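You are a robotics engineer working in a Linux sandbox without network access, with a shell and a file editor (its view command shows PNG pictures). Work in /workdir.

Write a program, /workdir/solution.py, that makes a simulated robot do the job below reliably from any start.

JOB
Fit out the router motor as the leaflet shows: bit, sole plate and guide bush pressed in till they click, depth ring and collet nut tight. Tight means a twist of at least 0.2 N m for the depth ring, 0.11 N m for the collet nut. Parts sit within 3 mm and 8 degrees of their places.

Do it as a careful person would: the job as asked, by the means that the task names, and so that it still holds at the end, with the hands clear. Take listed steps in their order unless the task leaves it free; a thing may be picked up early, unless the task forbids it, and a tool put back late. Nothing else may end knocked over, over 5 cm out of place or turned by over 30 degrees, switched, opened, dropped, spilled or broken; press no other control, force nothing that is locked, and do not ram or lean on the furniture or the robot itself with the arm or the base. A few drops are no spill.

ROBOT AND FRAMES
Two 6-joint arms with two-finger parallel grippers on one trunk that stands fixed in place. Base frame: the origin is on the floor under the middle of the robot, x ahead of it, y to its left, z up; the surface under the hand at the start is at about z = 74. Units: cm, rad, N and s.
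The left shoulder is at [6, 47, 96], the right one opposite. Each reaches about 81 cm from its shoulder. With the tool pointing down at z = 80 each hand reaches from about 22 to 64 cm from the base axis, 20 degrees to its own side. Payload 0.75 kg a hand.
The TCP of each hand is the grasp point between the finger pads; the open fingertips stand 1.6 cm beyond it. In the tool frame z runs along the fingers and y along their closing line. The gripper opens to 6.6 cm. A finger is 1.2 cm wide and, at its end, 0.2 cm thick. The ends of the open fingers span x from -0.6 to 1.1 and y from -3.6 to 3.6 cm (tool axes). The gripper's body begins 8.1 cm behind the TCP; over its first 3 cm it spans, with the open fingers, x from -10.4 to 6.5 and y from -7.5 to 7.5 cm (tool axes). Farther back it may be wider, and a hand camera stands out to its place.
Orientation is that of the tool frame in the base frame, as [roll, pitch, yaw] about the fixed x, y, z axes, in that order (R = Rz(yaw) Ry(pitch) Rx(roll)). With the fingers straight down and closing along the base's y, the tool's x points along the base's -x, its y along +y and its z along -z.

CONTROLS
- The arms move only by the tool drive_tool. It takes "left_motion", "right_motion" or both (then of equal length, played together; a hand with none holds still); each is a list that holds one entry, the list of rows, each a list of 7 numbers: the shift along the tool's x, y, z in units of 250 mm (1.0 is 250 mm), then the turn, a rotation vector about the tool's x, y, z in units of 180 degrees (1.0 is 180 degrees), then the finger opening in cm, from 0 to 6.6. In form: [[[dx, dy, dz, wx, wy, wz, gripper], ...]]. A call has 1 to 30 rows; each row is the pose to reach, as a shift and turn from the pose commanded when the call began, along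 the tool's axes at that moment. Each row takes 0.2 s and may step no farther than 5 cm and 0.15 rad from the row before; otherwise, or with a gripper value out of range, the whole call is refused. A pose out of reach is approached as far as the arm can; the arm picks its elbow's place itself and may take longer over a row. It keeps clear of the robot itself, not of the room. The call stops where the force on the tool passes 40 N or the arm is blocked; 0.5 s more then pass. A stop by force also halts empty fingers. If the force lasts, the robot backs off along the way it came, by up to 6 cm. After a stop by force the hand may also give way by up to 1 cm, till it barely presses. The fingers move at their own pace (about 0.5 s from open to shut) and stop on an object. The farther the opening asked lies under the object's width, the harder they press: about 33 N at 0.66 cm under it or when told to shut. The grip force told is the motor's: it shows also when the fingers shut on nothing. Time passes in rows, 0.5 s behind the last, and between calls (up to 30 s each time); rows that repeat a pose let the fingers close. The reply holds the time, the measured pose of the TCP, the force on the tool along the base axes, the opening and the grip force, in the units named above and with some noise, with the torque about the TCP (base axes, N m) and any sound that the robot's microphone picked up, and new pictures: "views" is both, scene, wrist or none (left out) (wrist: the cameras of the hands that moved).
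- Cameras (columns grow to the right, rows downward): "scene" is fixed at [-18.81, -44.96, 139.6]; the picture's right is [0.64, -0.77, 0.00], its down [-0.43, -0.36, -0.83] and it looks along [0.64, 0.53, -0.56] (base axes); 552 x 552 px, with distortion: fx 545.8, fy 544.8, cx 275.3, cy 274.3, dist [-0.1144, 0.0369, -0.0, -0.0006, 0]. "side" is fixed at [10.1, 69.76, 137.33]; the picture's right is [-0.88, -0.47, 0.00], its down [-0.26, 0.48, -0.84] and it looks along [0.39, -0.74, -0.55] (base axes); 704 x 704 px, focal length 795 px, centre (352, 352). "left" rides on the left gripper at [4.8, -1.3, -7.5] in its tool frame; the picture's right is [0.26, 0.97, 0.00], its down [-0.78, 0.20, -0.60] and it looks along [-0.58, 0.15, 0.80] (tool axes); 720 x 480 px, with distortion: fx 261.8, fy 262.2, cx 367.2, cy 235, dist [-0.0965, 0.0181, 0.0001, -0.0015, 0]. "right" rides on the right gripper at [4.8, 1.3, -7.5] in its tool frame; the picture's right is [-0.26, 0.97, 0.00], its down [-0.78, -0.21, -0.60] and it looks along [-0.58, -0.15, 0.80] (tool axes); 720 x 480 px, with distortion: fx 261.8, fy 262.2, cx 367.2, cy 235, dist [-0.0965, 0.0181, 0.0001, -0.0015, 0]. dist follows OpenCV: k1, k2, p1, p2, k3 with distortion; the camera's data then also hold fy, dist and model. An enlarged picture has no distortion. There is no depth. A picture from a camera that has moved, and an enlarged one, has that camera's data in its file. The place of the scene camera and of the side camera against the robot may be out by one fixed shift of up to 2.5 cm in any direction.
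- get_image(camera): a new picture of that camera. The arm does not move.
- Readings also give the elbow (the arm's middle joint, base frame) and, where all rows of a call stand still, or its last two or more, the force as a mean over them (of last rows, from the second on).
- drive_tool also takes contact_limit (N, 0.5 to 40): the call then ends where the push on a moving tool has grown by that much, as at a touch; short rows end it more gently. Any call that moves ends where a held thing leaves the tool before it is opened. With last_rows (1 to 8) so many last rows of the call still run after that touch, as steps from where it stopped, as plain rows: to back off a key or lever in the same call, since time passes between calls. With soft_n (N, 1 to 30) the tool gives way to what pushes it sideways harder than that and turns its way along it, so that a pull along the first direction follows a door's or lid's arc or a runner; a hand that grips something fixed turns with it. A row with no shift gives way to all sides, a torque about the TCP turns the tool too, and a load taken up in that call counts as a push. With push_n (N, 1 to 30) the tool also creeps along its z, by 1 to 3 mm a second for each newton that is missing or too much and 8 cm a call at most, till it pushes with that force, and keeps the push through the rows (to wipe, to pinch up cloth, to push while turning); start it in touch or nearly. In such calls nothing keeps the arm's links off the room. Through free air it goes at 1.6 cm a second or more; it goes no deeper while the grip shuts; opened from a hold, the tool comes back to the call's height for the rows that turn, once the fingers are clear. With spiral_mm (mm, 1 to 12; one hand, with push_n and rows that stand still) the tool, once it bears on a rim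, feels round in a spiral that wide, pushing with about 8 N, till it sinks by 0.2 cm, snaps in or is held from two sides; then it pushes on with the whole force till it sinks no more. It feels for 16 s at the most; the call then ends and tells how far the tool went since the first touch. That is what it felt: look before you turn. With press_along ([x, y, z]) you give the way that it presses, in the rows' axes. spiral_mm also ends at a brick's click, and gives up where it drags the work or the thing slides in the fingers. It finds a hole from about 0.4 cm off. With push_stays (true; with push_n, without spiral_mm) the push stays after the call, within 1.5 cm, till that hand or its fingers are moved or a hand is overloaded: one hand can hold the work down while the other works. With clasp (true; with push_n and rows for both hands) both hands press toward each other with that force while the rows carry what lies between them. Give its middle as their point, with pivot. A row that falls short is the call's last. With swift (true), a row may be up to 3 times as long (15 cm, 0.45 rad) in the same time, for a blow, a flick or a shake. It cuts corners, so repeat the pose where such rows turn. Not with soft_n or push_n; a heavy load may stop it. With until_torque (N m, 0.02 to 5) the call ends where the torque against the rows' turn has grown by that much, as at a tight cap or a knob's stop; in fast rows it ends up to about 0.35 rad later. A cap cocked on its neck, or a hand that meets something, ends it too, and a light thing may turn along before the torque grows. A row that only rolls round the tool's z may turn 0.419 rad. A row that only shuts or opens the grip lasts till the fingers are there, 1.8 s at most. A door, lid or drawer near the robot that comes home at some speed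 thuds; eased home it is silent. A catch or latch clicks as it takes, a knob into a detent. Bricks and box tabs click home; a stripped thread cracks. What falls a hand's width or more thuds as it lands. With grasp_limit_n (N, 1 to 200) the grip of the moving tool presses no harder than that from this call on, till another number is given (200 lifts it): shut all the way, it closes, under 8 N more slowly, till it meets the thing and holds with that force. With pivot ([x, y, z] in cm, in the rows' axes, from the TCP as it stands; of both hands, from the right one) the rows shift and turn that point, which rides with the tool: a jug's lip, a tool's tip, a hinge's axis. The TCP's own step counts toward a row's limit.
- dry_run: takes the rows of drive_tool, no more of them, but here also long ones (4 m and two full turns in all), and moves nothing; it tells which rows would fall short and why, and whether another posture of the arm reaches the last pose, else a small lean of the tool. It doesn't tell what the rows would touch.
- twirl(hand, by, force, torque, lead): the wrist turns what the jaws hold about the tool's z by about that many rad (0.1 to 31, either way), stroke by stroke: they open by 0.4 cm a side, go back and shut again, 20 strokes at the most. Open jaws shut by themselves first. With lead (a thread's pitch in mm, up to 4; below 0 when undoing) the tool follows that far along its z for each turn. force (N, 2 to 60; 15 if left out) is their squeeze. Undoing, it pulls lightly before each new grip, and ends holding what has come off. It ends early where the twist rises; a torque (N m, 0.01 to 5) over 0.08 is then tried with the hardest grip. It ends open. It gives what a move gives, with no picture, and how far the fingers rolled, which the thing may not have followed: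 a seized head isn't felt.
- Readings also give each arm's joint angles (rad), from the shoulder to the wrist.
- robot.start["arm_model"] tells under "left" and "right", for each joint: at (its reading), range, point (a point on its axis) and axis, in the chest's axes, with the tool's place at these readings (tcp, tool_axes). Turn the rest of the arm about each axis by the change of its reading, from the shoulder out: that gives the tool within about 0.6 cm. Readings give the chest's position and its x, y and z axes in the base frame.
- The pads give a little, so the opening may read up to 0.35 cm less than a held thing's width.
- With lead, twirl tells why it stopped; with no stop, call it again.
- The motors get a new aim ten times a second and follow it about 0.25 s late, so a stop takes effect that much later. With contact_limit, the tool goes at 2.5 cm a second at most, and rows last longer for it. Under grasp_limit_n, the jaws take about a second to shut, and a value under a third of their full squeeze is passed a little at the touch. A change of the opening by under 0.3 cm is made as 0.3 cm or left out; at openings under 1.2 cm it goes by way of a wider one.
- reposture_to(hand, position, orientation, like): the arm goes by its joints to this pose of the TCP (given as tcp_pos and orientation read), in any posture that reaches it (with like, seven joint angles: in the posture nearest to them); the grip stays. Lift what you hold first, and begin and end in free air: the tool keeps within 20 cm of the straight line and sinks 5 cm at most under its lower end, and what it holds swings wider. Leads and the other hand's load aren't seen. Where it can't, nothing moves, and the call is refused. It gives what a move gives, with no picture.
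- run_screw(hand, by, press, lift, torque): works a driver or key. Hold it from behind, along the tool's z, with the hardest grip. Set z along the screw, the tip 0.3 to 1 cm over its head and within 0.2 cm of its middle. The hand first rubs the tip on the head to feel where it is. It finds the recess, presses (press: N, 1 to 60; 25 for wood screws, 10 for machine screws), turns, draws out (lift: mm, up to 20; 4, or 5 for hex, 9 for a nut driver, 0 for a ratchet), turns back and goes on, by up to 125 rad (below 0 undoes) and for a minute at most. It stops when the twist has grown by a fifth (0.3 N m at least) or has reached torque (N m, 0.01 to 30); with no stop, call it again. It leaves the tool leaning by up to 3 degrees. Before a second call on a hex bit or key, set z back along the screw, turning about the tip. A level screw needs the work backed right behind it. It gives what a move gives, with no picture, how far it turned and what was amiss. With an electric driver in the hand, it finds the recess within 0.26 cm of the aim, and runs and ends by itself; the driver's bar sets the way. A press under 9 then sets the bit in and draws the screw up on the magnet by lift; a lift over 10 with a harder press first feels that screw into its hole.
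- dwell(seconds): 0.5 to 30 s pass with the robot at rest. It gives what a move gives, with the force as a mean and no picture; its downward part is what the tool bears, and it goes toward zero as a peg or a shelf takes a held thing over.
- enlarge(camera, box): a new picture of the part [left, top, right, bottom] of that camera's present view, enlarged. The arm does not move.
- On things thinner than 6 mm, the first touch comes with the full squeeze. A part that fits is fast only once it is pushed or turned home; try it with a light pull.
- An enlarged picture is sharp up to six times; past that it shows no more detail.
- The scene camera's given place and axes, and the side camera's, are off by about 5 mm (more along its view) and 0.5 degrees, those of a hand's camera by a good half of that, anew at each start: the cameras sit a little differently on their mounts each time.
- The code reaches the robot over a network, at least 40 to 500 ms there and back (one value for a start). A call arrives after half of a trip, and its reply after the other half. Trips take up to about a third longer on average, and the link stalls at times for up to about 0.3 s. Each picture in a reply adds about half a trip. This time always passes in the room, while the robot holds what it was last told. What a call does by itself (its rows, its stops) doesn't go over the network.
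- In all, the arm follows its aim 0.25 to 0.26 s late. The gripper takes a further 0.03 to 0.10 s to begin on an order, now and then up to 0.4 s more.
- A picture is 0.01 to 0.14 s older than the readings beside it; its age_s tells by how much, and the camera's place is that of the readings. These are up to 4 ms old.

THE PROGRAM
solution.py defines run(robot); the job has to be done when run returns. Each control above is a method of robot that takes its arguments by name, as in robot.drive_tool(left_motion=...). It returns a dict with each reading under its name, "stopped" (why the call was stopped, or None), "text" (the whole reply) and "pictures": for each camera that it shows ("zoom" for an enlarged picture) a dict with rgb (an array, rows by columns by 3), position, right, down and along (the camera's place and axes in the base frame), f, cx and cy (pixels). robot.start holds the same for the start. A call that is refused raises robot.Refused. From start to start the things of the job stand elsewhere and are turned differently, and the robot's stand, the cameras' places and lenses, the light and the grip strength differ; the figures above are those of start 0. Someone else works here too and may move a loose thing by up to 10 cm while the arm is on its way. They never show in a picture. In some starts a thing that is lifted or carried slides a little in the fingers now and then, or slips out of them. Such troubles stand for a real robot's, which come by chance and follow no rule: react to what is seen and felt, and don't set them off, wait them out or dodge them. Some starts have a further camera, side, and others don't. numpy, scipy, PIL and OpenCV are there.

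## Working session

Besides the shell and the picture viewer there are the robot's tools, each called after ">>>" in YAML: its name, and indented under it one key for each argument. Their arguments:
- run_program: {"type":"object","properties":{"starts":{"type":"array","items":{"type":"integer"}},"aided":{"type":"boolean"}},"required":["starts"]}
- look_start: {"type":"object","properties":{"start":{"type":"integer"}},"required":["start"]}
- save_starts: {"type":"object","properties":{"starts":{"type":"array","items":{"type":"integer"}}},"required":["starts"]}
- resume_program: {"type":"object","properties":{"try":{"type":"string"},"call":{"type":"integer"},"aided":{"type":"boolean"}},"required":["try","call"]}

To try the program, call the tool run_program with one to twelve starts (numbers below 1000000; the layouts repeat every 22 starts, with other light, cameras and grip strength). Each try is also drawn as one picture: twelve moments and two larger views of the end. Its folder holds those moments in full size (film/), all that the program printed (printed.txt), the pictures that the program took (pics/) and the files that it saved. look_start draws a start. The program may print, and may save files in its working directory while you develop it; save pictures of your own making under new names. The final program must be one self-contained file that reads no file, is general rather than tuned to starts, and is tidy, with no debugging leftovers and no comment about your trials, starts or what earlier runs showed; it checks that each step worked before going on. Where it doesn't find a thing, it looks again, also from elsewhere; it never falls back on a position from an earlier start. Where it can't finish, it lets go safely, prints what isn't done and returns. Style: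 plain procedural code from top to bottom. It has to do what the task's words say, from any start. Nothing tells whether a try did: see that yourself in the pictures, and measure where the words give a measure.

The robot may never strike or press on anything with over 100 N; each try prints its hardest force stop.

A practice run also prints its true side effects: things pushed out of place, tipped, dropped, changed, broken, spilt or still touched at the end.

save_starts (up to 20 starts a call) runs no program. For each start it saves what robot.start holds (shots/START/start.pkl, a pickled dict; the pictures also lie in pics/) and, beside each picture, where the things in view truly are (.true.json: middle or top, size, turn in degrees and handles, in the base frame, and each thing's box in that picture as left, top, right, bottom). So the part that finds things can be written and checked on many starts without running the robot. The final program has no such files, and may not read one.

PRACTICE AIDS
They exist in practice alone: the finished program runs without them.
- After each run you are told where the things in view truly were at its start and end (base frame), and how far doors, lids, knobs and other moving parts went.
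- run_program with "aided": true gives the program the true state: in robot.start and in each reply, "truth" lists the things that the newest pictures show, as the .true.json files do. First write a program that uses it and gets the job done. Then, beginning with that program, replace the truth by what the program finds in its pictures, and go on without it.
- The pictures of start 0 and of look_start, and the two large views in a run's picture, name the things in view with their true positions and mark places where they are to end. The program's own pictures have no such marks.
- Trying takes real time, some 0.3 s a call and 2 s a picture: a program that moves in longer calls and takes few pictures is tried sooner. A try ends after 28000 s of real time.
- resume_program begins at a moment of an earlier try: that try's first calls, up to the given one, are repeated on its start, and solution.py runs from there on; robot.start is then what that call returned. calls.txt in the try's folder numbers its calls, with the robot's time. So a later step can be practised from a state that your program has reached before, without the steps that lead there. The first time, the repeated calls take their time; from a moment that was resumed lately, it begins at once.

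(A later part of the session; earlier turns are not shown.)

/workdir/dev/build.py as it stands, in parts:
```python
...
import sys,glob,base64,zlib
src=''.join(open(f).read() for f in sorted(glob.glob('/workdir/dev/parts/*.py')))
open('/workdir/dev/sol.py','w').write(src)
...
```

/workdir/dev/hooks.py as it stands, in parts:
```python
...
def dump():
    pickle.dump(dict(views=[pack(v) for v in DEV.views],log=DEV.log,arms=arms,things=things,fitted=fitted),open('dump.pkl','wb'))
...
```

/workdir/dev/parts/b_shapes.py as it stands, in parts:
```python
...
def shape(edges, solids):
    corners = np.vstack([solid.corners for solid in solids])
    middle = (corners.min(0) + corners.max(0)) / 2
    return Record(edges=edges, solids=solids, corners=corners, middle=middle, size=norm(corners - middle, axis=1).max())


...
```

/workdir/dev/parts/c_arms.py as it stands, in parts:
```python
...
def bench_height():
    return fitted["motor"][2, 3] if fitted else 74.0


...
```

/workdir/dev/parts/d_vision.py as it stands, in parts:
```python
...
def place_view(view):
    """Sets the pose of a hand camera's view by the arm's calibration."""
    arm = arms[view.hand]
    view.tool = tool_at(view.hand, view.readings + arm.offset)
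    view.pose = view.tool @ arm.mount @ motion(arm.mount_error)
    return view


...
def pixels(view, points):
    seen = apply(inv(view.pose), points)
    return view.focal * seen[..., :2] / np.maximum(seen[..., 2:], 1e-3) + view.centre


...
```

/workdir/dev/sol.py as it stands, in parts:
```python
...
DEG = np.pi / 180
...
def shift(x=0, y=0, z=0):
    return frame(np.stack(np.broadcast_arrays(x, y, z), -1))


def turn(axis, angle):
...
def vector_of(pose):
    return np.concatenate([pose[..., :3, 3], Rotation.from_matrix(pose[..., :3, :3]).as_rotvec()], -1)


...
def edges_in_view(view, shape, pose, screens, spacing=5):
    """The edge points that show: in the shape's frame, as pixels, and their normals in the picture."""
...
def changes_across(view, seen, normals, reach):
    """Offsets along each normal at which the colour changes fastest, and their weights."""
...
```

>>> run_program:
  starts: [2,7,12,15,20,21]

```text
start 2: the program ran to its end; ended at 117 s after 83 calls; force stops 0; side effects: none; picture: runs/010_start2/film.png
truly, at the start (base frame, cm): collet middle [30.4, -3.4, 75.3], turned -26.0 degrees; router base middle [66.5, 28.8, 78.8], turned -117.0 degrees; chip shield middle [36.8, -27.0, 76.9], turned -11.0 degrees; depth ring middle [49.2, 15.3, 74.7], turned 114.0 degrees; collet nut middle [46.7, -15.1, 75.1], turned -36.0 degrees; template bit middle [37.8, -22.1, 77.6], turned -101.0 degrees; sole plate middle [50.2, 32.1, 75.8], turned -65.0 degrees; guide bush middle [33.2, -9.7, 74.7], turned 0.0 degrees; collet block middle [37.8, -22.1, 74.9], turned -101.0 degrees; sole rest middle [50.2, 32.1, 74.7], turned -65.0 degrees
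truly, at the end (base frame, cm): collet middle [30.4, -3.4, 75.3], turned -26.0 degrees; router base middle [66.5, 28.8, 78.8], turned -117.0 degrees; chip shield middle [36.8, -27.0, 76.9], turned -11.0 degrees; depth ring middle [49.2, 15.3, 74.7], turned 114.0 degrees; collet nut middle [46.7, -15.1, 75.1], turned -36.0 degrees; template bit middle [37.8, -22.1, 77.6], turned -101.0 degrees; sole plate middle [50.2, 32.1, 75.8], turned -65.0 degrees; guide bush middle [33.2, -9.7, 74.7], turned 0.0 degrees; sole rest middle [50.2, 32.1, 74.7], turned -65.0 degrees; collet block middle [37.8, -22.1, 74.9], turned -101.0 degrees
[35 t=67 r=53] calibrated True [47.82 -0.5  73.8   0.    0.    0.8 ]
left [ 0.37  0.33 -0.37  1.14  1.34 -3.68] [-0.162 -0.283  0.161] [-0.19 -0.02  0.  ] 
 [[-0.006  0.006 -0.001 -0.011 -0.007 -0.008]
 [ 0.002  0.029  0.013  0.007  0.004  0.006]]
right [ 0.61  0.15  0.04 -0.44 -2.43  4.96] [-0.163  0.158 -0.652] [-0.22 -0.19  0.05] 
 [[-0.003  0.001 -0.001 -0.024 -0.006 -0.003]
 [ 0.007  0.03   0.015  0.011  0.01   0.025]]
left [ 0.02 -0.03  0.02 -0.   -0.1  -0.  ]
left [ 0.01  0.01 -0.    0.1  -0.1   0.1 ]
left [-0.04  0.01 -0.02 -0.    0.1  -0.  ]
left [-0.03  0.    0.01 -0.    0.1   0.  ]
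left [-0.02 -0.   -0.    0.   -0.   -0.1 ]
left [ 0.03  0.04  0.04  0.   -0.1  -0.  ]
left [ 0.05  0.02 -0.02  0.   -0.2  -0.1 ]
right [ 0.  -0.  -0.   0.1  0.1  0. ]
right [-0.01 -0.08  0.   -0.    0.1   0.1 ]
right [-0.02  0.01 -0.02  0.2   0.1   0.1 ]
right [-0.01  0.08 -0.04  0.2  -0.3   0.1 ]
right [-0.03  0.06  0.04  0.1   0.3  -0.  ]
right [ 0.05 -0.01  0.01  0.1  -0.1   0.  ]
right [-0.05  0.02 -0.04 -0.    0.4  -0.2 ]
[35 t=67 r=53] checkpoint cal
[83 t=117 r=94] done
[83 t=117 r=94] end

start 7: the program ran to its end; ended at 116 s after 85 calls; force stops 0; side effects: none; picture: runs/010_start7/film.png
truly, at the start (base frame, cm): collet middle [43.8, -16.3, 75.3], turned -72.0 degrees; router base middle [46.1, 21.6, 78.8], turned 108.0 degrees; chip shield middle [55.2, -16.7, 76.9], turned -7.0 degrees; depth ring middle [56.2, 27.1, 74.7], turned -124.0 degrees; collet nut middle [46.3, -8.5, 75.1], turned -41.0 degrees; template bit middle [55.8, -11.8, 77.6], turned -97.0 degrees; sole plate middle [55.5, 40.8, 75.8], turned -85.0 degrees; guide bush middle [42.6, 9.2, 74.7], turned -171.0 degrees; collet block middle [55.8, -11.8, 74.9], turned -97.0 degrees; leaflet middle [73.1, 17.5, 87.3], turned -95.0 degrees
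truly, at the end (base frame, cm): collet middle [43.8, -16.3, 75.3], turned -72.0 degrees; router base middle [46.1, 21.6, 78.8], turned 108.0 degrees; chip shield middle [55.2, -16.7, 76.9], turned -7.0 degrees; depth ring middle [56.2, 27.1, 74.7], turned -124.0 degrees; collet nut middle [46.3, -8.5, 75.1], turned -41.0 degrees; template bit middle [55.8, -11.8, 77.6], turned -97.0 degrees; sole plate middle [55.5, 40.8, 75.8], turned -85.0 degrees; guide bush middle [42.6, 9.2, 74.7], turned -171.0 degrees; sole rest middle [55.5, 40.8, 74.7], turned -85.0 degrees
[37 t=64 r=49] calibrated True [52.1   9.21 73.95  0.    0.    0.1 ]
left [-0.38  0.1  -0.08  1.5   1.25 -1.95] [-0.145  0.134  0.28 ] [ 0.02 -0.    0.03] 
 [[-0.002  0.003 -0.002 -0.011 -0.005 -0.006]
 [ 0.003  0.029  0.012  0.005  0.011  0.009]]
right [ 0.46  0.1  -0.14 -0.84  0.56  1.96] [ 0.171 -0.11   0.316] [-0.3   0.12  0.04] 
 [[-0.002  0.005 -0.001 -0.01  -0.007 -0.006]
 [ 0.003  0.047  0.013  0.01   0.008  0.01 ]]
left [  2.61 -15.53   2.2    2.6    0.5    0.1 ]
left [ 0.02  0.02  0.    0.   -0.1  -0.  ]
left [-0.01  0.01 -0.    0.   -0.    0.  ]
left [-0.04  0.   -0.   -0.    0.1  -0.1 ]
left [-0.    0.    0.01 -0.3   0.   -0.1 ]
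left [-0.   -0.03 -0.02 -0.   -0.1  -0.1 ]
left [ 0.02 -0.02  0.04 -0.1  -0.1  -0.  ]
left [ 0.04  0.   -0.02  0.   -0.1   0.  ]
right [-12.59  -3.67   4.33  -1.9    1.7   -1.9 ]
right [-14.    -3.57   5.63   7.6    2.8    1.1 ]
right [ 0.07  0.06 -0.06  0.1  -0.2   0.1 ]
right [-0.01 -0.   -0.01  0.    0.1   0.1 ]
right [ 0.03 -0.02  0.   -0.   -0.1  -0.2 ]
right [-0.02  0.01  0.05  0.2   0.1   0.1 ]
right [-0.    0.    0.03 -0.   -0.1   0.1 ]
right [-0.   -0.01  0.01  0.    0.    0.  ]
right [ 0.01 -0.   -0.05  0.   -0.2   0.1 ]
[37 t=64 r=49] checkpoint cal
[85 t=116 r=92] done
[85 t=116 r=92] end

start 12: the program ran to its end; ended at 104 s after 84 calls; force stops 0; side effects: none; picture: runs/010_start12/film.png
truly, at the start (base frame, cm): collet middle [48.7, -15.0, 75.3], turned -153.0 degrees; router base middle [42.8, 24.6, 78.8], turned 24.0 degrees; chip shield middle [55.8, -22.2, 76.9], turned 5.0 degrees; depth ring middle [46.2, 13.0, 74.7], turned 113.0 degrees; collet nut middle [46.7, 5.2, 75.1], turned 171.0 degrees; template bit middle [55.4, -17.2, 77.6], turned -85.0 degrees; sole plate middle [59.6, 27.2, 75.8], turned -109.0 degrees; guide bush middle [56.7, -33.5, 74.7], turned -82.0 degrees; collet block middle [55.4, -17.2, 74.9], turned -85.0 degrees; sole rest middle [59.6, 27.2, 74.7], turned -109.0 degrees; leaflet middle [75.6, 12.1, 87.3], turned -90.0 degrees
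truly, at the end (base frame, cm): collet middle [48.7, -15.0, 75.3], turned -153.0 degrees; router base middle [42.8, 24.6, 78.8], turned 24.0 degrees; chip shield middle [55.8, -22.2, 76.9], turned 5.0 degrees; depth ring middle [46.2, 13.0, 74.7], turned 113.0 degrees; collet nut middle [46.7, 5.2, 75.1], turned 171.0 degrees; template bit middle [55.4, -17.2, 77.6], turned -85.0 degrees; sole plate middle [59.6, 27.2, 75.8], turned -109.0 degrees; guide bush middle [56.7, -33.5, 74.7], turned -82.0 degrees; sole rest middle [59.6, 27.2, 74.7], turned -109.0 degrees; collet block middle [55.4, -17.2, 74.9], turned -85.0 degrees
[36 t=59 r=48] calibrated True [57.05  4.27 73.86  0.    0.    0.  ]
left [-0.13 -0.08  0.4   0.88  1.02  1.5 ] [0.198 0.25  0.193] [-0.01  0.02 -0.06] 
 [[-0.009  0.003  0.001 -0.012 -0.007 -0.015]
 [ 0.003  0.031  0.006  0.011  0.007  0.011]]
right [-0.55 -0.13  0.03  1.64  1.26  3.67] [-0.122 -0.025 -0.312] [-0.1  -0.36 -0.11] 
 [[-0.004  0.003 -0.002 -0.008 -0.005 -0.004]
 [ 0.003  0.049  0.019  0.011  0.011  0.006]]
left [-21.89   4.77   6.98   6.5   -3.3   -2.3 ]
left [ 0.02  0.   -0.03 -0.   -0.1   0.  ]
left [-0.04  0.03 -0.01  0.1   0.1  -0.1 ]
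left [-0.06  0.03  0.01 -0.    0.1   0.  ]
left [ 0.05 -0.05 -0.01 -0.2  -0.1   0.2 ]
left [ 0.05 -0.06  0.05  0.   -0.2  -0.  ]
left [ 0.02  0.04  0.02 -0.1  -0.1   0.  ]
left [-0.01 -0.04 -0.03  0.1   0.1   0.1 ]
right [-27.86   6.97  -3.64  -0.4    6.7   -0.6 ]
right [ 0.02  0.03 -0.04 -0.1  -0.   -0.  ]
right [-0.03  0.03 -0.03  0.1  -0.   -0.1 ]
right [-0.01 -0.02 -0.03 -0.2  -0.1  -0.2 ]
right [-0.01 -0.01  0.04 -0.1   0.1  -0.  ]
right [ 0.01  0.05  0.03  0.   -0.2   0.1 ]
right [ 0.05 -0.03  0.05 -0.   -0.1  -0.  ]
right [ 0.05 -0.05 -0.04 -0.1  -0.2   0.1 ]
[36 t=59 r=48] checkpoint cal
[84 t=104 r=86] done
[84 t=104 r=86] end

start 15: the program ran to its end; ended at 130 s after 86 calls; force stops 0; side effects: none; picture: runs/010_start15/film.png
truly, at the start (base frame, cm): collet middle [47.6, 21.3, 75.3], turned -10.0 degrees; router base middle [33.5, 45.2, 78.8], turned -139.0 degrees; chip shield middle [43.2, -19.4, 76.9], turned 17.0 degrees; depth ring middle [37.4, 26.7, 74.7], turned -124.0 degrees; collet nut middle [49.5, 25.5, 75.1], turned -55.0 degrees; template bit middle [41.7, -14.6, 77.6], turned -73.0 degrees; sole plate middle [49.6, 38.5, 75.8], turned -123.0 degrees; guide bush middle [30.5, -8.0, 74.7], turned 112.0 degrees; collet block middle [41.7, -14.6, 74.9], turned -73.0 degrees; leaflet middle [63.5, 8.5, 87.3], turned -92.0 degrees; sole rest middle [49.6, 38.5, 74.7], turned -123.0 degrees
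truly, at the end (base frame, cm): collet middle [47.6, 21.3, 75.3], turned -10.0 degrees; router base middle [33.5, 45.2, 78.8], turned -139.0 degrees; chip shield middle [43.2, -19.4, 76.9], turned 17.0 degrees; depth ring middle [37.4, 26.7, 74.7], turned -124.0 degrees; collet nut middle [49.5, 25.5, 75.1], turned -55.0 degrees; template bit middle [41.7, -14.6, 77.6], turned -73.0 degrees; sole plate middle [49.6, 38.5, 75.8], turned -123.0 degrees; guide bush middle [30.5, -8.0, 74.7], turned 112.0 degrees; sole rest middle [49.6, 38.5, 74.7], turned -123.0 degrees; collet block middle [41.7, -14.6, 74.9], turned -73.0 degrees; scrap tray middle [44.0, -59.5, 75.2], turned -90.0 degrees
[38 t=75 r=55] calibrated True [42.85  8.87 73.89  0.    0.   -0.3 ]
left [-0.23 -0.13  0.37 -0.01 -2.13  2.94] [-0.35 -0.07  0.31] [0.02 0.2  0.39] 
 [[-0.009  0.002 -0.001 -0.008 -0.006 -0.014]
 [ 0.003  0.027  0.016  0.012  0.004  0.003]]
right [-0.65  0.1  -0.21  1.34 -0.18 -0.87] [-0.038 -0.09  -0.01 ] [0.46 0.19 0.14] 
 [[-0.003  0.006 -0.003 -0.009 -0.005 -0.007]
 [ 0.003  0.04   0.011  0.011  0.006  0.006]]
left [ 27.07 -15.42  -0.67  -6.7    4.9   -8.2 ]
left [-2.11 -9.63  6.24 -3.3  -4.1  -0.5 ]
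left [ 0.01  0.01 -0.02 -0.1   0.1  -0.  ]
left [-0.01 -0.01  0.02 -0.    0.1   0.  ]
left [-0.01  0.02 -0.    0.    0.   -0.  ]
left [-0.01 -0.02  0.04 -0.2   0.   -0.1 ]
left [-0.03 -0.04  0.01 -0.    0.   -0.1 ]
left [ 0.03  0.05 -0.02 -0.   -0.1   0.1 ]
left [ 0.02 -0.02 -0.03  0.   -0.1   0.  ]
right [ 17.56 -13.56   0.13   1.9   -7.7   -0.2 ]
right [ 0.02 -0.02 -0.01  0.   -0.    0.  ]
right [ 0.01 -0.01 -0.   -0.    0.1   0.1 ]
right [-0.01 -0.01 -0.    0.   -0.1  -0.1 ]
right [ 0.    0.02 -0.01  0.    0.    0.  ]
right [ 0.  -0.   0.   0.  -0.1  0. ]
right [-0.02  0.02  0.04  0.1  -0.   -0.  ]
right [ 0.    0.   -0.03  0.   -0.    0.  ]
[38 t=75 r=55] checkpoint cal
[86 t=130 r=98] done
[86 t=130 r=98] end

start 20: the program ran to its end; ended at 121 s after 82 calls; force stops 0; side effects: none; picture: runs/010_start20/film.png
truly, at the start (base frame, cm): collet middle [74.2, -30.8, 75.3], turned 79.0 degrees; router base middle [47.0, 14.9, 78.8], turned -57.0 degrees; chip shield middle [53.3, -24.5, 76.9], turned -4.0 degrees; depth ring middle [41.4, -6.7, 74.7], turned -17.0 degrees; collet nut middle [34.9, -6.4, 75.1], turned -93.0 degrees; template bit middle [53.7, -19.5, 77.6], turned -94.0 degrees; sole plate middle [54.9, 27.2, 75.8], turned -115.0 degrees; guide bush middle [48.4, -32.1, 74.7], turned -168.0 degrees; collet block middle [53.7, -19.5, 74.9], turned -94.0 degrees; sole rest middle [54.9, 27.2, 74.7], turned -115.0 degrees; leaflet middle [71.6, 6.1, 87.3], turned -88.0 degrees
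truly, at the end (base frame, cm): collet middle [74.2, -30.8, 75.3], turned 79.0 degrees; router base middle [47.0, 14.9, 78.8], turned -57.0 degrees; chip shield middle [53.3, -24.5, 76.9], turned -4.0 degrees; depth ring middle [41.4, -6.7, 74.7], turned -17.0 degrees; collet nut middle [34.9, -6.4, 75.1], turned -93.0 degrees; template bit middle [53.7, -19.5, 77.6], turned -94.0 degrees; sole plate middle [54.9, 27.2, 75.8], turned -115.0 degrees; guide bush middle [48.4, -32.1, 74.7], turned -168.0 degrees; sole rest middle [54.9, 27.2, 74.7], turned -115.0 degrees; collet block middle [53.7, -19.5, 74.9], turned -94.0 degrees
[34 t=67 r=51] calibrated True [53.01 -0.98 74.03  0.    0.    0.  ]
left [ 0.26 -0.08 -0.38 -0.93 -0.59 -0.86] [ 0.094  0.272 -0.242] [ 0.28 -0.19 -0.21] 
 [[-0.003  0.004  0.001 -0.008 -0.005 -0.006]
 [ 0.001  0.025  0.015  0.007  0.001  0.004]]
right [-0.24 -0.15 -0.19  0.61 -0.99 -0.39] [-0.072 -0.019 -0.411] [0.35 0.   0.04] 
 [[-0.003  0.004 -0.001 -0.006 -0.009 -0.002]
 [ 0.003  0.039  0.014  0.005  0.009  0.003]]
left [-0.   -0.02 -0.06  0.   -0.2   0.  ]
left [ 0.02  0.    0.    0.2  -0.1   0.3 ]
left [-0.02 -0.01  0.03 -0.1  -0.1   0.2 ]
left [-0.01 -0.01  0.03  0.1   0.1   0.  ]
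left [ 0.02  0.01 -0.01  0.   -0.2  -0.1 ]
left [ 0.03  0.01  0.03 -0.   -0.1   0.  ]
left [ 0.1   0.   -0.02  0.1  -0.3  -0.1 ]
right [-0.04  0.01 -0.04 -0.1  -0.1  -0.1 ]
right [-0.02 -0.01  0.04  0.1  -0.1  -0.1 ]
right [ 0.   -0.    0.01 -0.3  -0.1  -0.4 ]
right [-0.01 -0.01  0.03 -0.2   0.1  -0.1 ]
right [ 0.06 -0.   -0.03 -0.   -0.3   0.1 ]
right [ 0.05 -0.01  0.02 -0.1  -0.1  -0.  ]
right [ 0.1  -0.01 -0.02 -0.1  -0.4   0.1 ]
[34 t=67 r=51] checkpoint cal
[82 t=121 r=98] done
[82 t=121 r=98] end

start 21: the program ran to its end; ended at 127 s after 84 calls; force stops 0; side effects: none; picture: runs/010_start21/film.png
truly, at the start (base frame, cm): collet middle [34.7, -32.1, 75.3], turned -49.0 degrees; router base middle [41.9, 16.4, 78.8], turned 114.0 degrees; chip shield middle [53.6, -34.0, 76.9], turned 1.0 degrees; depth ring middle [39.5, 5.0, 74.7], turned -65.0 degrees; collet nut middle [36.6, -27.8, 75.1], turned 54.0 degrees; template bit middle [53.5, -29.0, 77.6], turned -89.0 degrees; sole plate middle [52.6, 15.6, 75.8], turned -98.0 degrees; guide bush middle [42.3, -8.1, 74.7], turned 25.0 degrees; collet block middle [53.5, -29.0, 74.9], turned -89.0 degrees
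truly, at the end (base frame, cm): collet middle [34.7, -32.1, 75.3], turned -49.0 degrees; router base middle [41.9, 16.4, 78.8], turned 114.0 degrees; chip shield middle [53.6, -34.0, 76.9], turned 1.0 degrees; depth ring middle [39.5, 5.0, 74.7], turned -65.0 degrees; collet nut middle [36.6, -27.8, 75.1], turned 54.0 degrees; template bit middle [53.5, -29.0, 77.6], turned -89.0 degrees; sole plate middle [52.6, 15.6, 75.8], turned -98.0 degrees; guide bush middle [42.3, -8.1, 74.7], turned 25.0 degrees; collet block middle [53.5, -29.0, 74.9], turned -89.0 degrees; sole rest middle [52.6, 15.6, 74.7], turned -98.0 degrees
[36 t=70 r=50] calibrated True [52.51 -5.88 73.88  0.    0.   -0.1 ]
left [-0.72  0.25  0.19  2.24 -0.7  -3.13] [0.185 0.108 0.311] [ 0.28  0.2  -0.02] 
 [[-0.004  0.002 -0.001 -0.012 -0.005 -0.008]
 [ 0.004  0.027  0.018  0.007  0.007  0.006]]
right [-0.68  0.17 -0.32  2.28  0.39  2.49] [ 0.119 -0.069  0.028] [0.15 0.05 0.02] 
 [[-0.003  0.003  0.001 -0.016 -0.006 -0.01 ]
 [ 0.004  0.036  0.011  0.014  0.006  0.015]]
left [-10.77   1.18   0.75   4.    -1.6   -2.9 ]
left [ 0.01 -0.02 -0.04 -0.   -0.   -0.  ]
left [ 0.01 -0.    0.   -0.2   0.1  -0.1 ]
left [-0.01  0.02  0.    0.    0.2  -0.1 ]
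left [ 0.   -0.02 -0.01 -0.3  -0.   -0.1 ]
left [-0.02 -0.01  0.02  0.1   0.    0.1 ]
left [-0.02 -0.01  0.02 -0.1  -0.1  -0.  ]
left [-0.   -0.02  0.01  0.1  -0.    0.2 ]
right [39.8  11.52 -5.35 -0.2   9.8   4.5 ]
right [-0.01  0.   -0.02 -0.   -0.    0.1 ]
right [-0.01 -0.02  0.02 -0.    0.    0.  ]
right [-0.01  0.   -0.01 -0.1   0.   -0.1 ]
right [ 0.02  0.01 -0.01 -0.   -0.   -0.1 ]
right [ 0.02  0.   -0.02  0.   -0.1   0.1 ]
right [ 0.   -0.01  0.02 -0.   -0.    0.  ]
right [ 0.    0.01  0.01  0.1  -0.1   0.1 ]
[36 t=70 r=50] checkpoint cal
[84 t=127 r=93] done
[84 t=127 r=93] end
```

```bash
cd /workdir && ls runs
```

```text
003_start0
004_start0
006_start0
007_start0
008_start0
009_start0
010_start12
010_start15
010_start2
010_start20
010_start21
010_start7
```

```bash
cd /workdir/dev && cat > off.py <<'EOF'
import sys,pickle,re,glob,importlib
sys.path.insert(0,'/workdir/dev')
import sol
from sol import *
from plot import grid as mosaic, plot
import cam
np.set_printoptions(suppress=True,precision=3,linewidth=220)
NAMES={'collet':'collet','base':'router base','shield':'chip shield','ring':'depth ring','nut':'collet nut','bit':'template bit','sole':'sole plate','bush':'guide bush','block':'collet block','leaflet':'leaflet'}
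FOOT={'shield':74.5,'bit':74.4,'sole':75.4}
def truth(s):
    th=cam.truth(s%22); out={}
    for k,n in NAMES.items():
        if n in th:
            t=th[n]; out[k]=shift(*t['centre'][:2],FOOT.get(k,74.))@turn(Z,(t['yaw']+90)*DEG)
    return out
def load(run):
    d=pickle.load(open(glob.glob('/workdir/runs/%s/dump.pkl'%run)[0],'rb'))
    for k in ('arms','things','fitted'): getattr(sol,k).clear(); getattr(sol,k).update(d[k])
    V=[]
    for v in d['views']:
        v=Record(**v); v.image=cv2.imdecode(v.png,1).astype(np.float32); v.slopes=None; v.tag=getattr(v,'tag',''); V.append(v)
    return V,d['log']
def pv(T): v=vector_of(T); return np.r_[v[:3].round(2),np.degrees(v[3:]).round(1)]
def bgr(v,scale=1): return cv2.resize(np.clip(v.image[:,:,::-1],0,255).astype(np.uint8),None,fx=scale,fy=scale,interpolation=cv2.INTER_CUBIC if scale>1 else cv2.INTER_AREA)
def draw(v,shape,T,screens=(),im=None,scale=1):
    if im is None: im=bgr(v,scale)
    P,uv,n=edges_in_view(v,shape,T,screens)
    if len(uv):
        o,w=changes_across(v,uv,n,4); k=(w*np.exp(-.5*o**2)).sum(1)
        for p,a in zip(uv,k): cv2.circle(im,tuple(int(x) for x in ((p+.5)*scale-.5)*16),16,(0,255,0) if a>.15 else (255,0,255),-1,cv2.LINE_AA,4)
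    return im
def save(ims,n,name='a',flip=True): cv2.imwrite('/workdir/tmp/%s.png'%name,mosaic([np.ascontiguousarray(i[::-1,::-1]) if flip else i for i in ims],n))
EOF
cat > ../tmp/t.py <<'EOF'
from off import *
V,_=load('010_start20')
save([bgr(v,0.5) for v in V if v.tag in('survey','fingers')],6)
EOF
PYTHONPATH=. python ../tmp/t.py
```

```text
Traceback (most recent call last):
  File "/workdir/dev/../tmp/t.py", line 1, in <module>
    from off import *
  File "/workdir/dev/off.py", line 3, in <module>
    import sol
  File "/workdir/dev/sol.py", line 10, in <module>
    import cv2
ModuleNotFoundError: No module named 'cv2'
```

View /workdir/tmp/a.png

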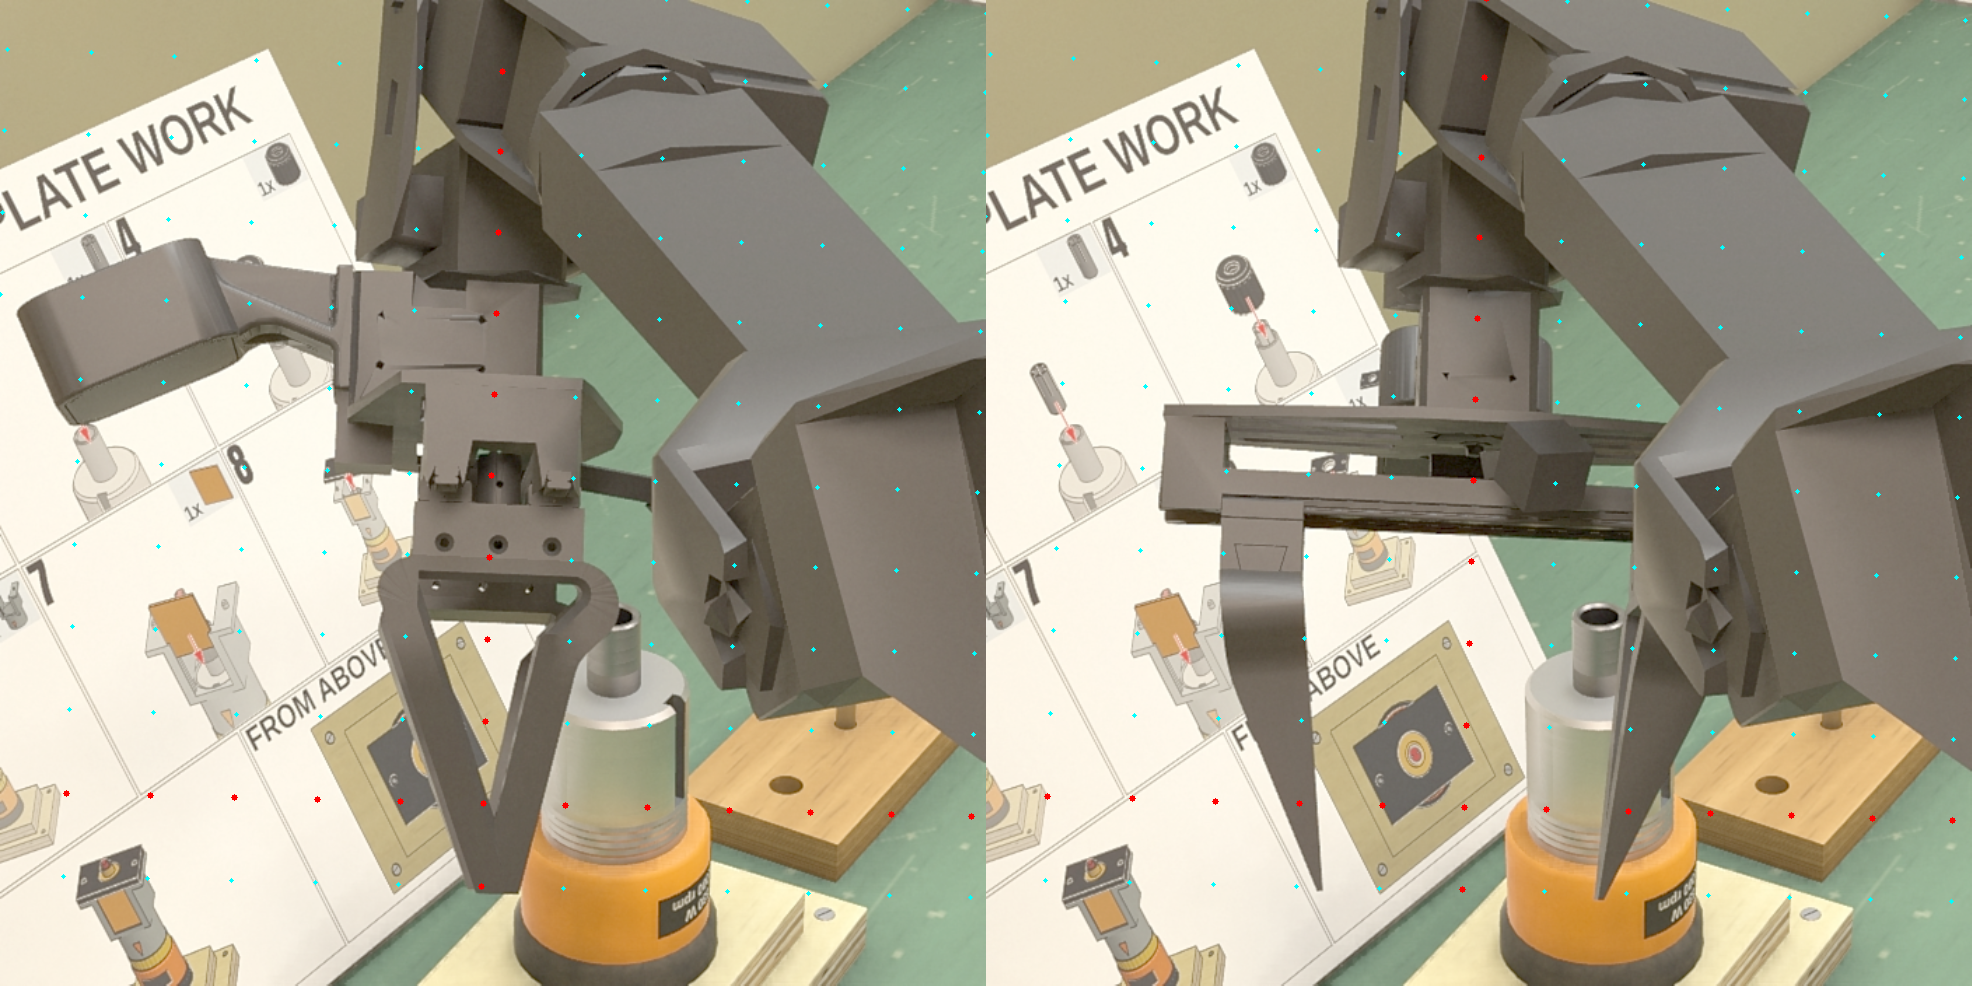

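```bash
cd /workdir/dev && cp ../tmp/t.py t.py && python t.py
```

```text
(no output)
```

View /workdir/tmp/a.png

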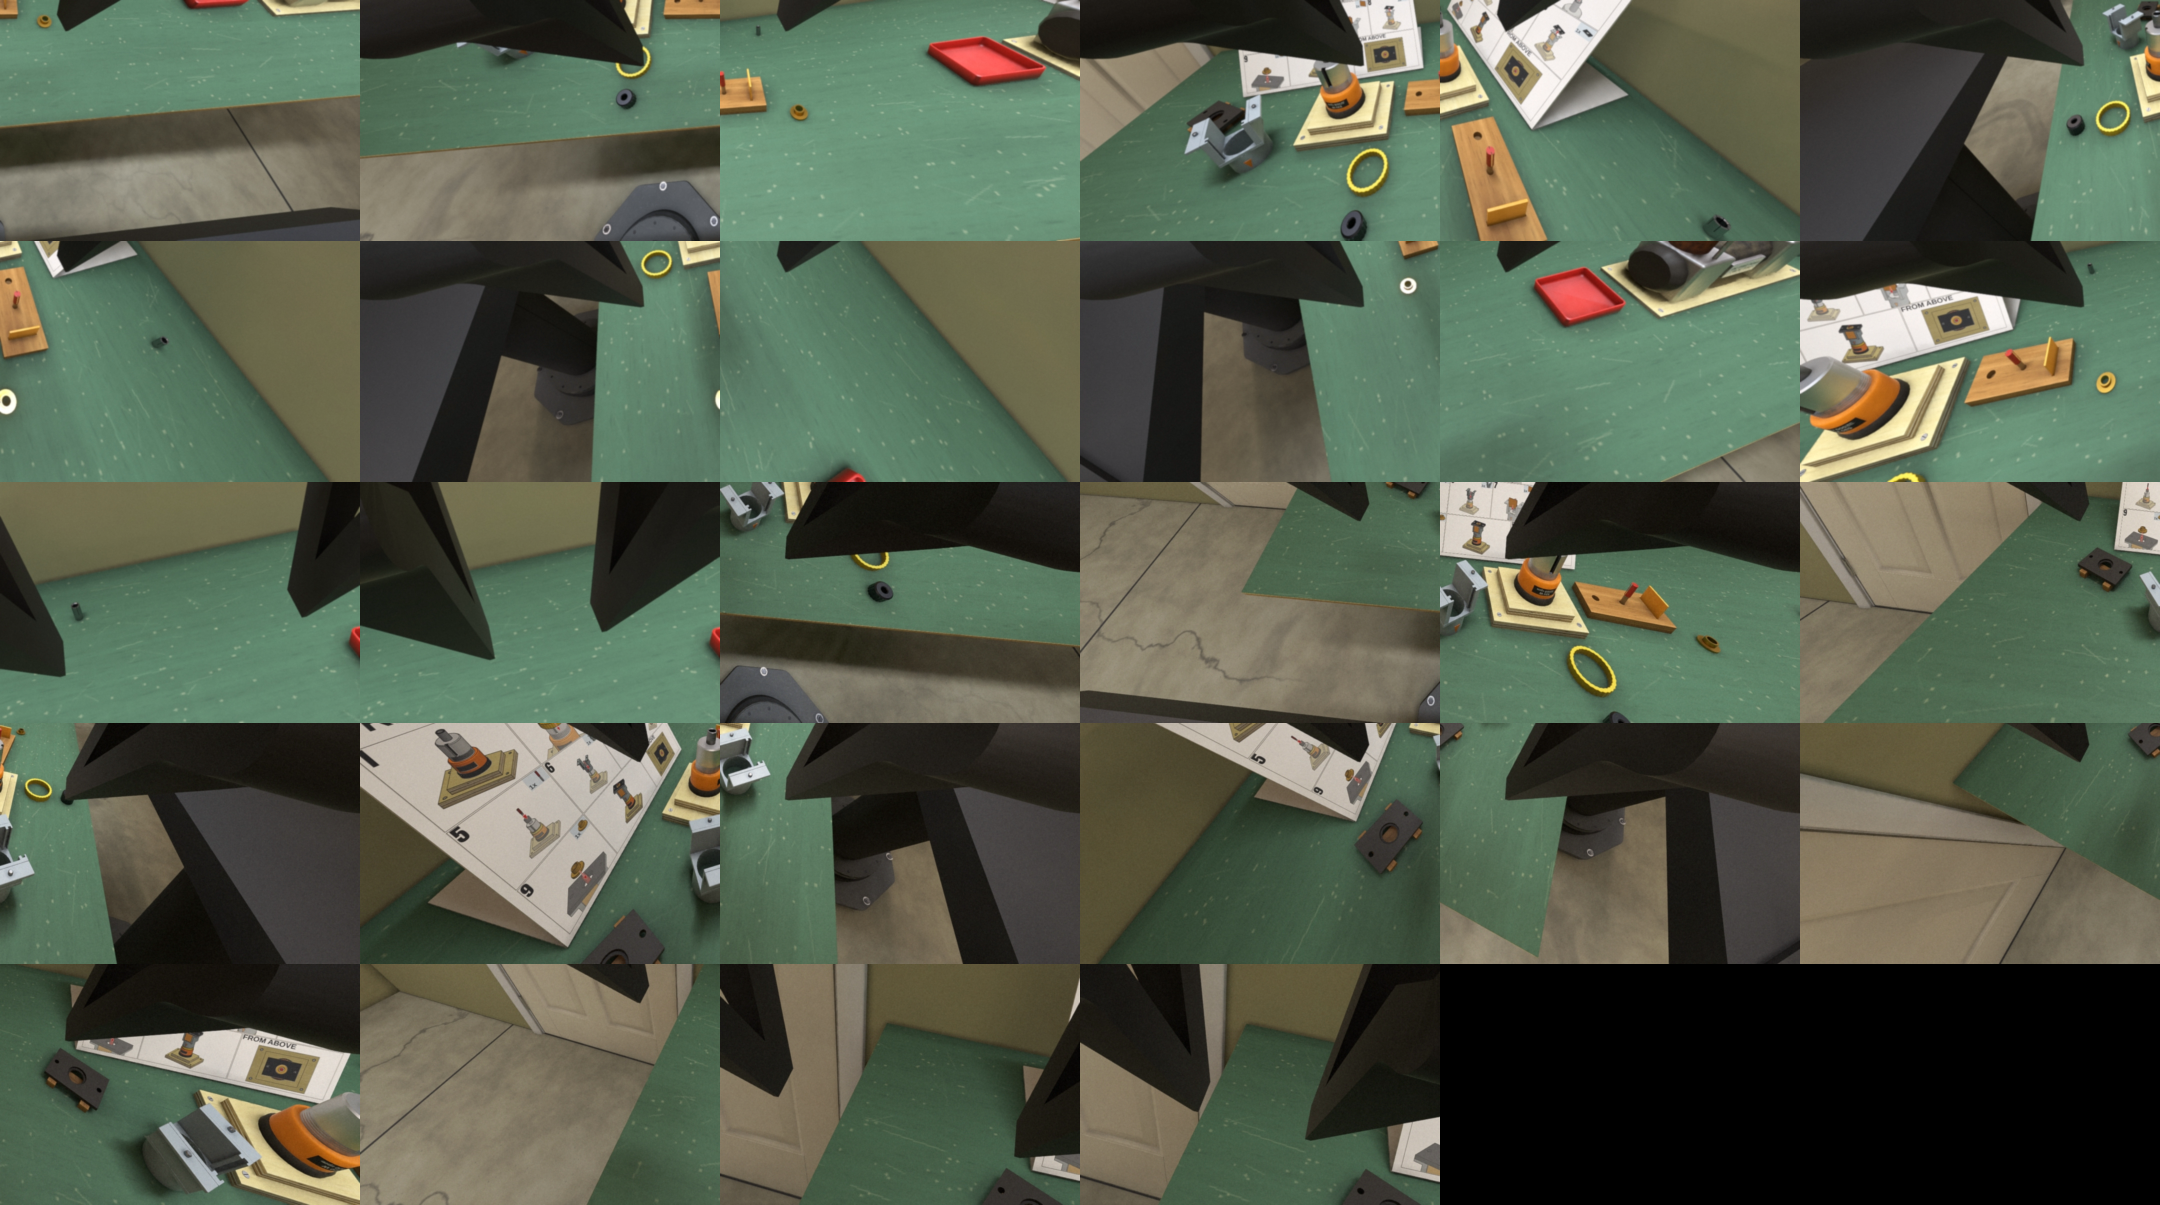

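```bash
cd /workdir/dev && cat > t.py <<'EOF'
from off import *
import time
def bench_mask(v):
    red,green=v.image[...,0],v.image[...,1]
    tint=cv2.medianBlur((green-red)/(green+red+8),5)
    rough=(tint>0.08).astype(np.float32)
    if rough.sum()<500: return np.zeros(tint.shape,np.float32)
    level=cv2.blur(green*rough,(61,61))/(cv2.blur(rough,(61,61))+1e-6)
    m=(tint>0.45*np.median(tint[rough>0]))&(green>0.62*level)
    return m.astype(np.float32)
ims=[]
for run in ('009_start0','010_start2','010_start7','010_start12','010_start15','010_start20','010_start21'):
    V,_=load(run); S=[place_view(v) for v in V if v.tag=='survey']
    xs,ys=np.arange(20,90,.2),np.arange(-55,60,.2); G=np.stack(np.meshgrid(xs,ys,indexing='ij'),-1)
    Ms=[bench_mask(v) for v in S]; out=[]
    for z in (0.4,1.8,5):
        P=np.concatenate([G,np.full(G.shape[:2]+(1,),bench_height()+z)],-1); free=0; seen=0
        for v,m in zip(S,Ms):
            uv=pixels(v,P).astype(np.float32); free=free+cv2.remap(m,uv,None,cv2.INTER_LINEAR); seen=seen+cv2.remap(m*0+1,uv,None,cv2.INTER_LINEAR)
        out.append(np.clip(1-free/2,0,1))
    im=(np.stack(out,-1)*255).astype(np.uint8)
    for k,T in truth(int(run.split('start')[1])).items():
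        cv2.circle(im,(int((T[1,3]+55)/.2),int((T[0,3]-20)/.2)),1,(0,0,255),-1)
    ims.append(im)
save(ims,3)
EOF
python t.py
```

```text
(no output)
```

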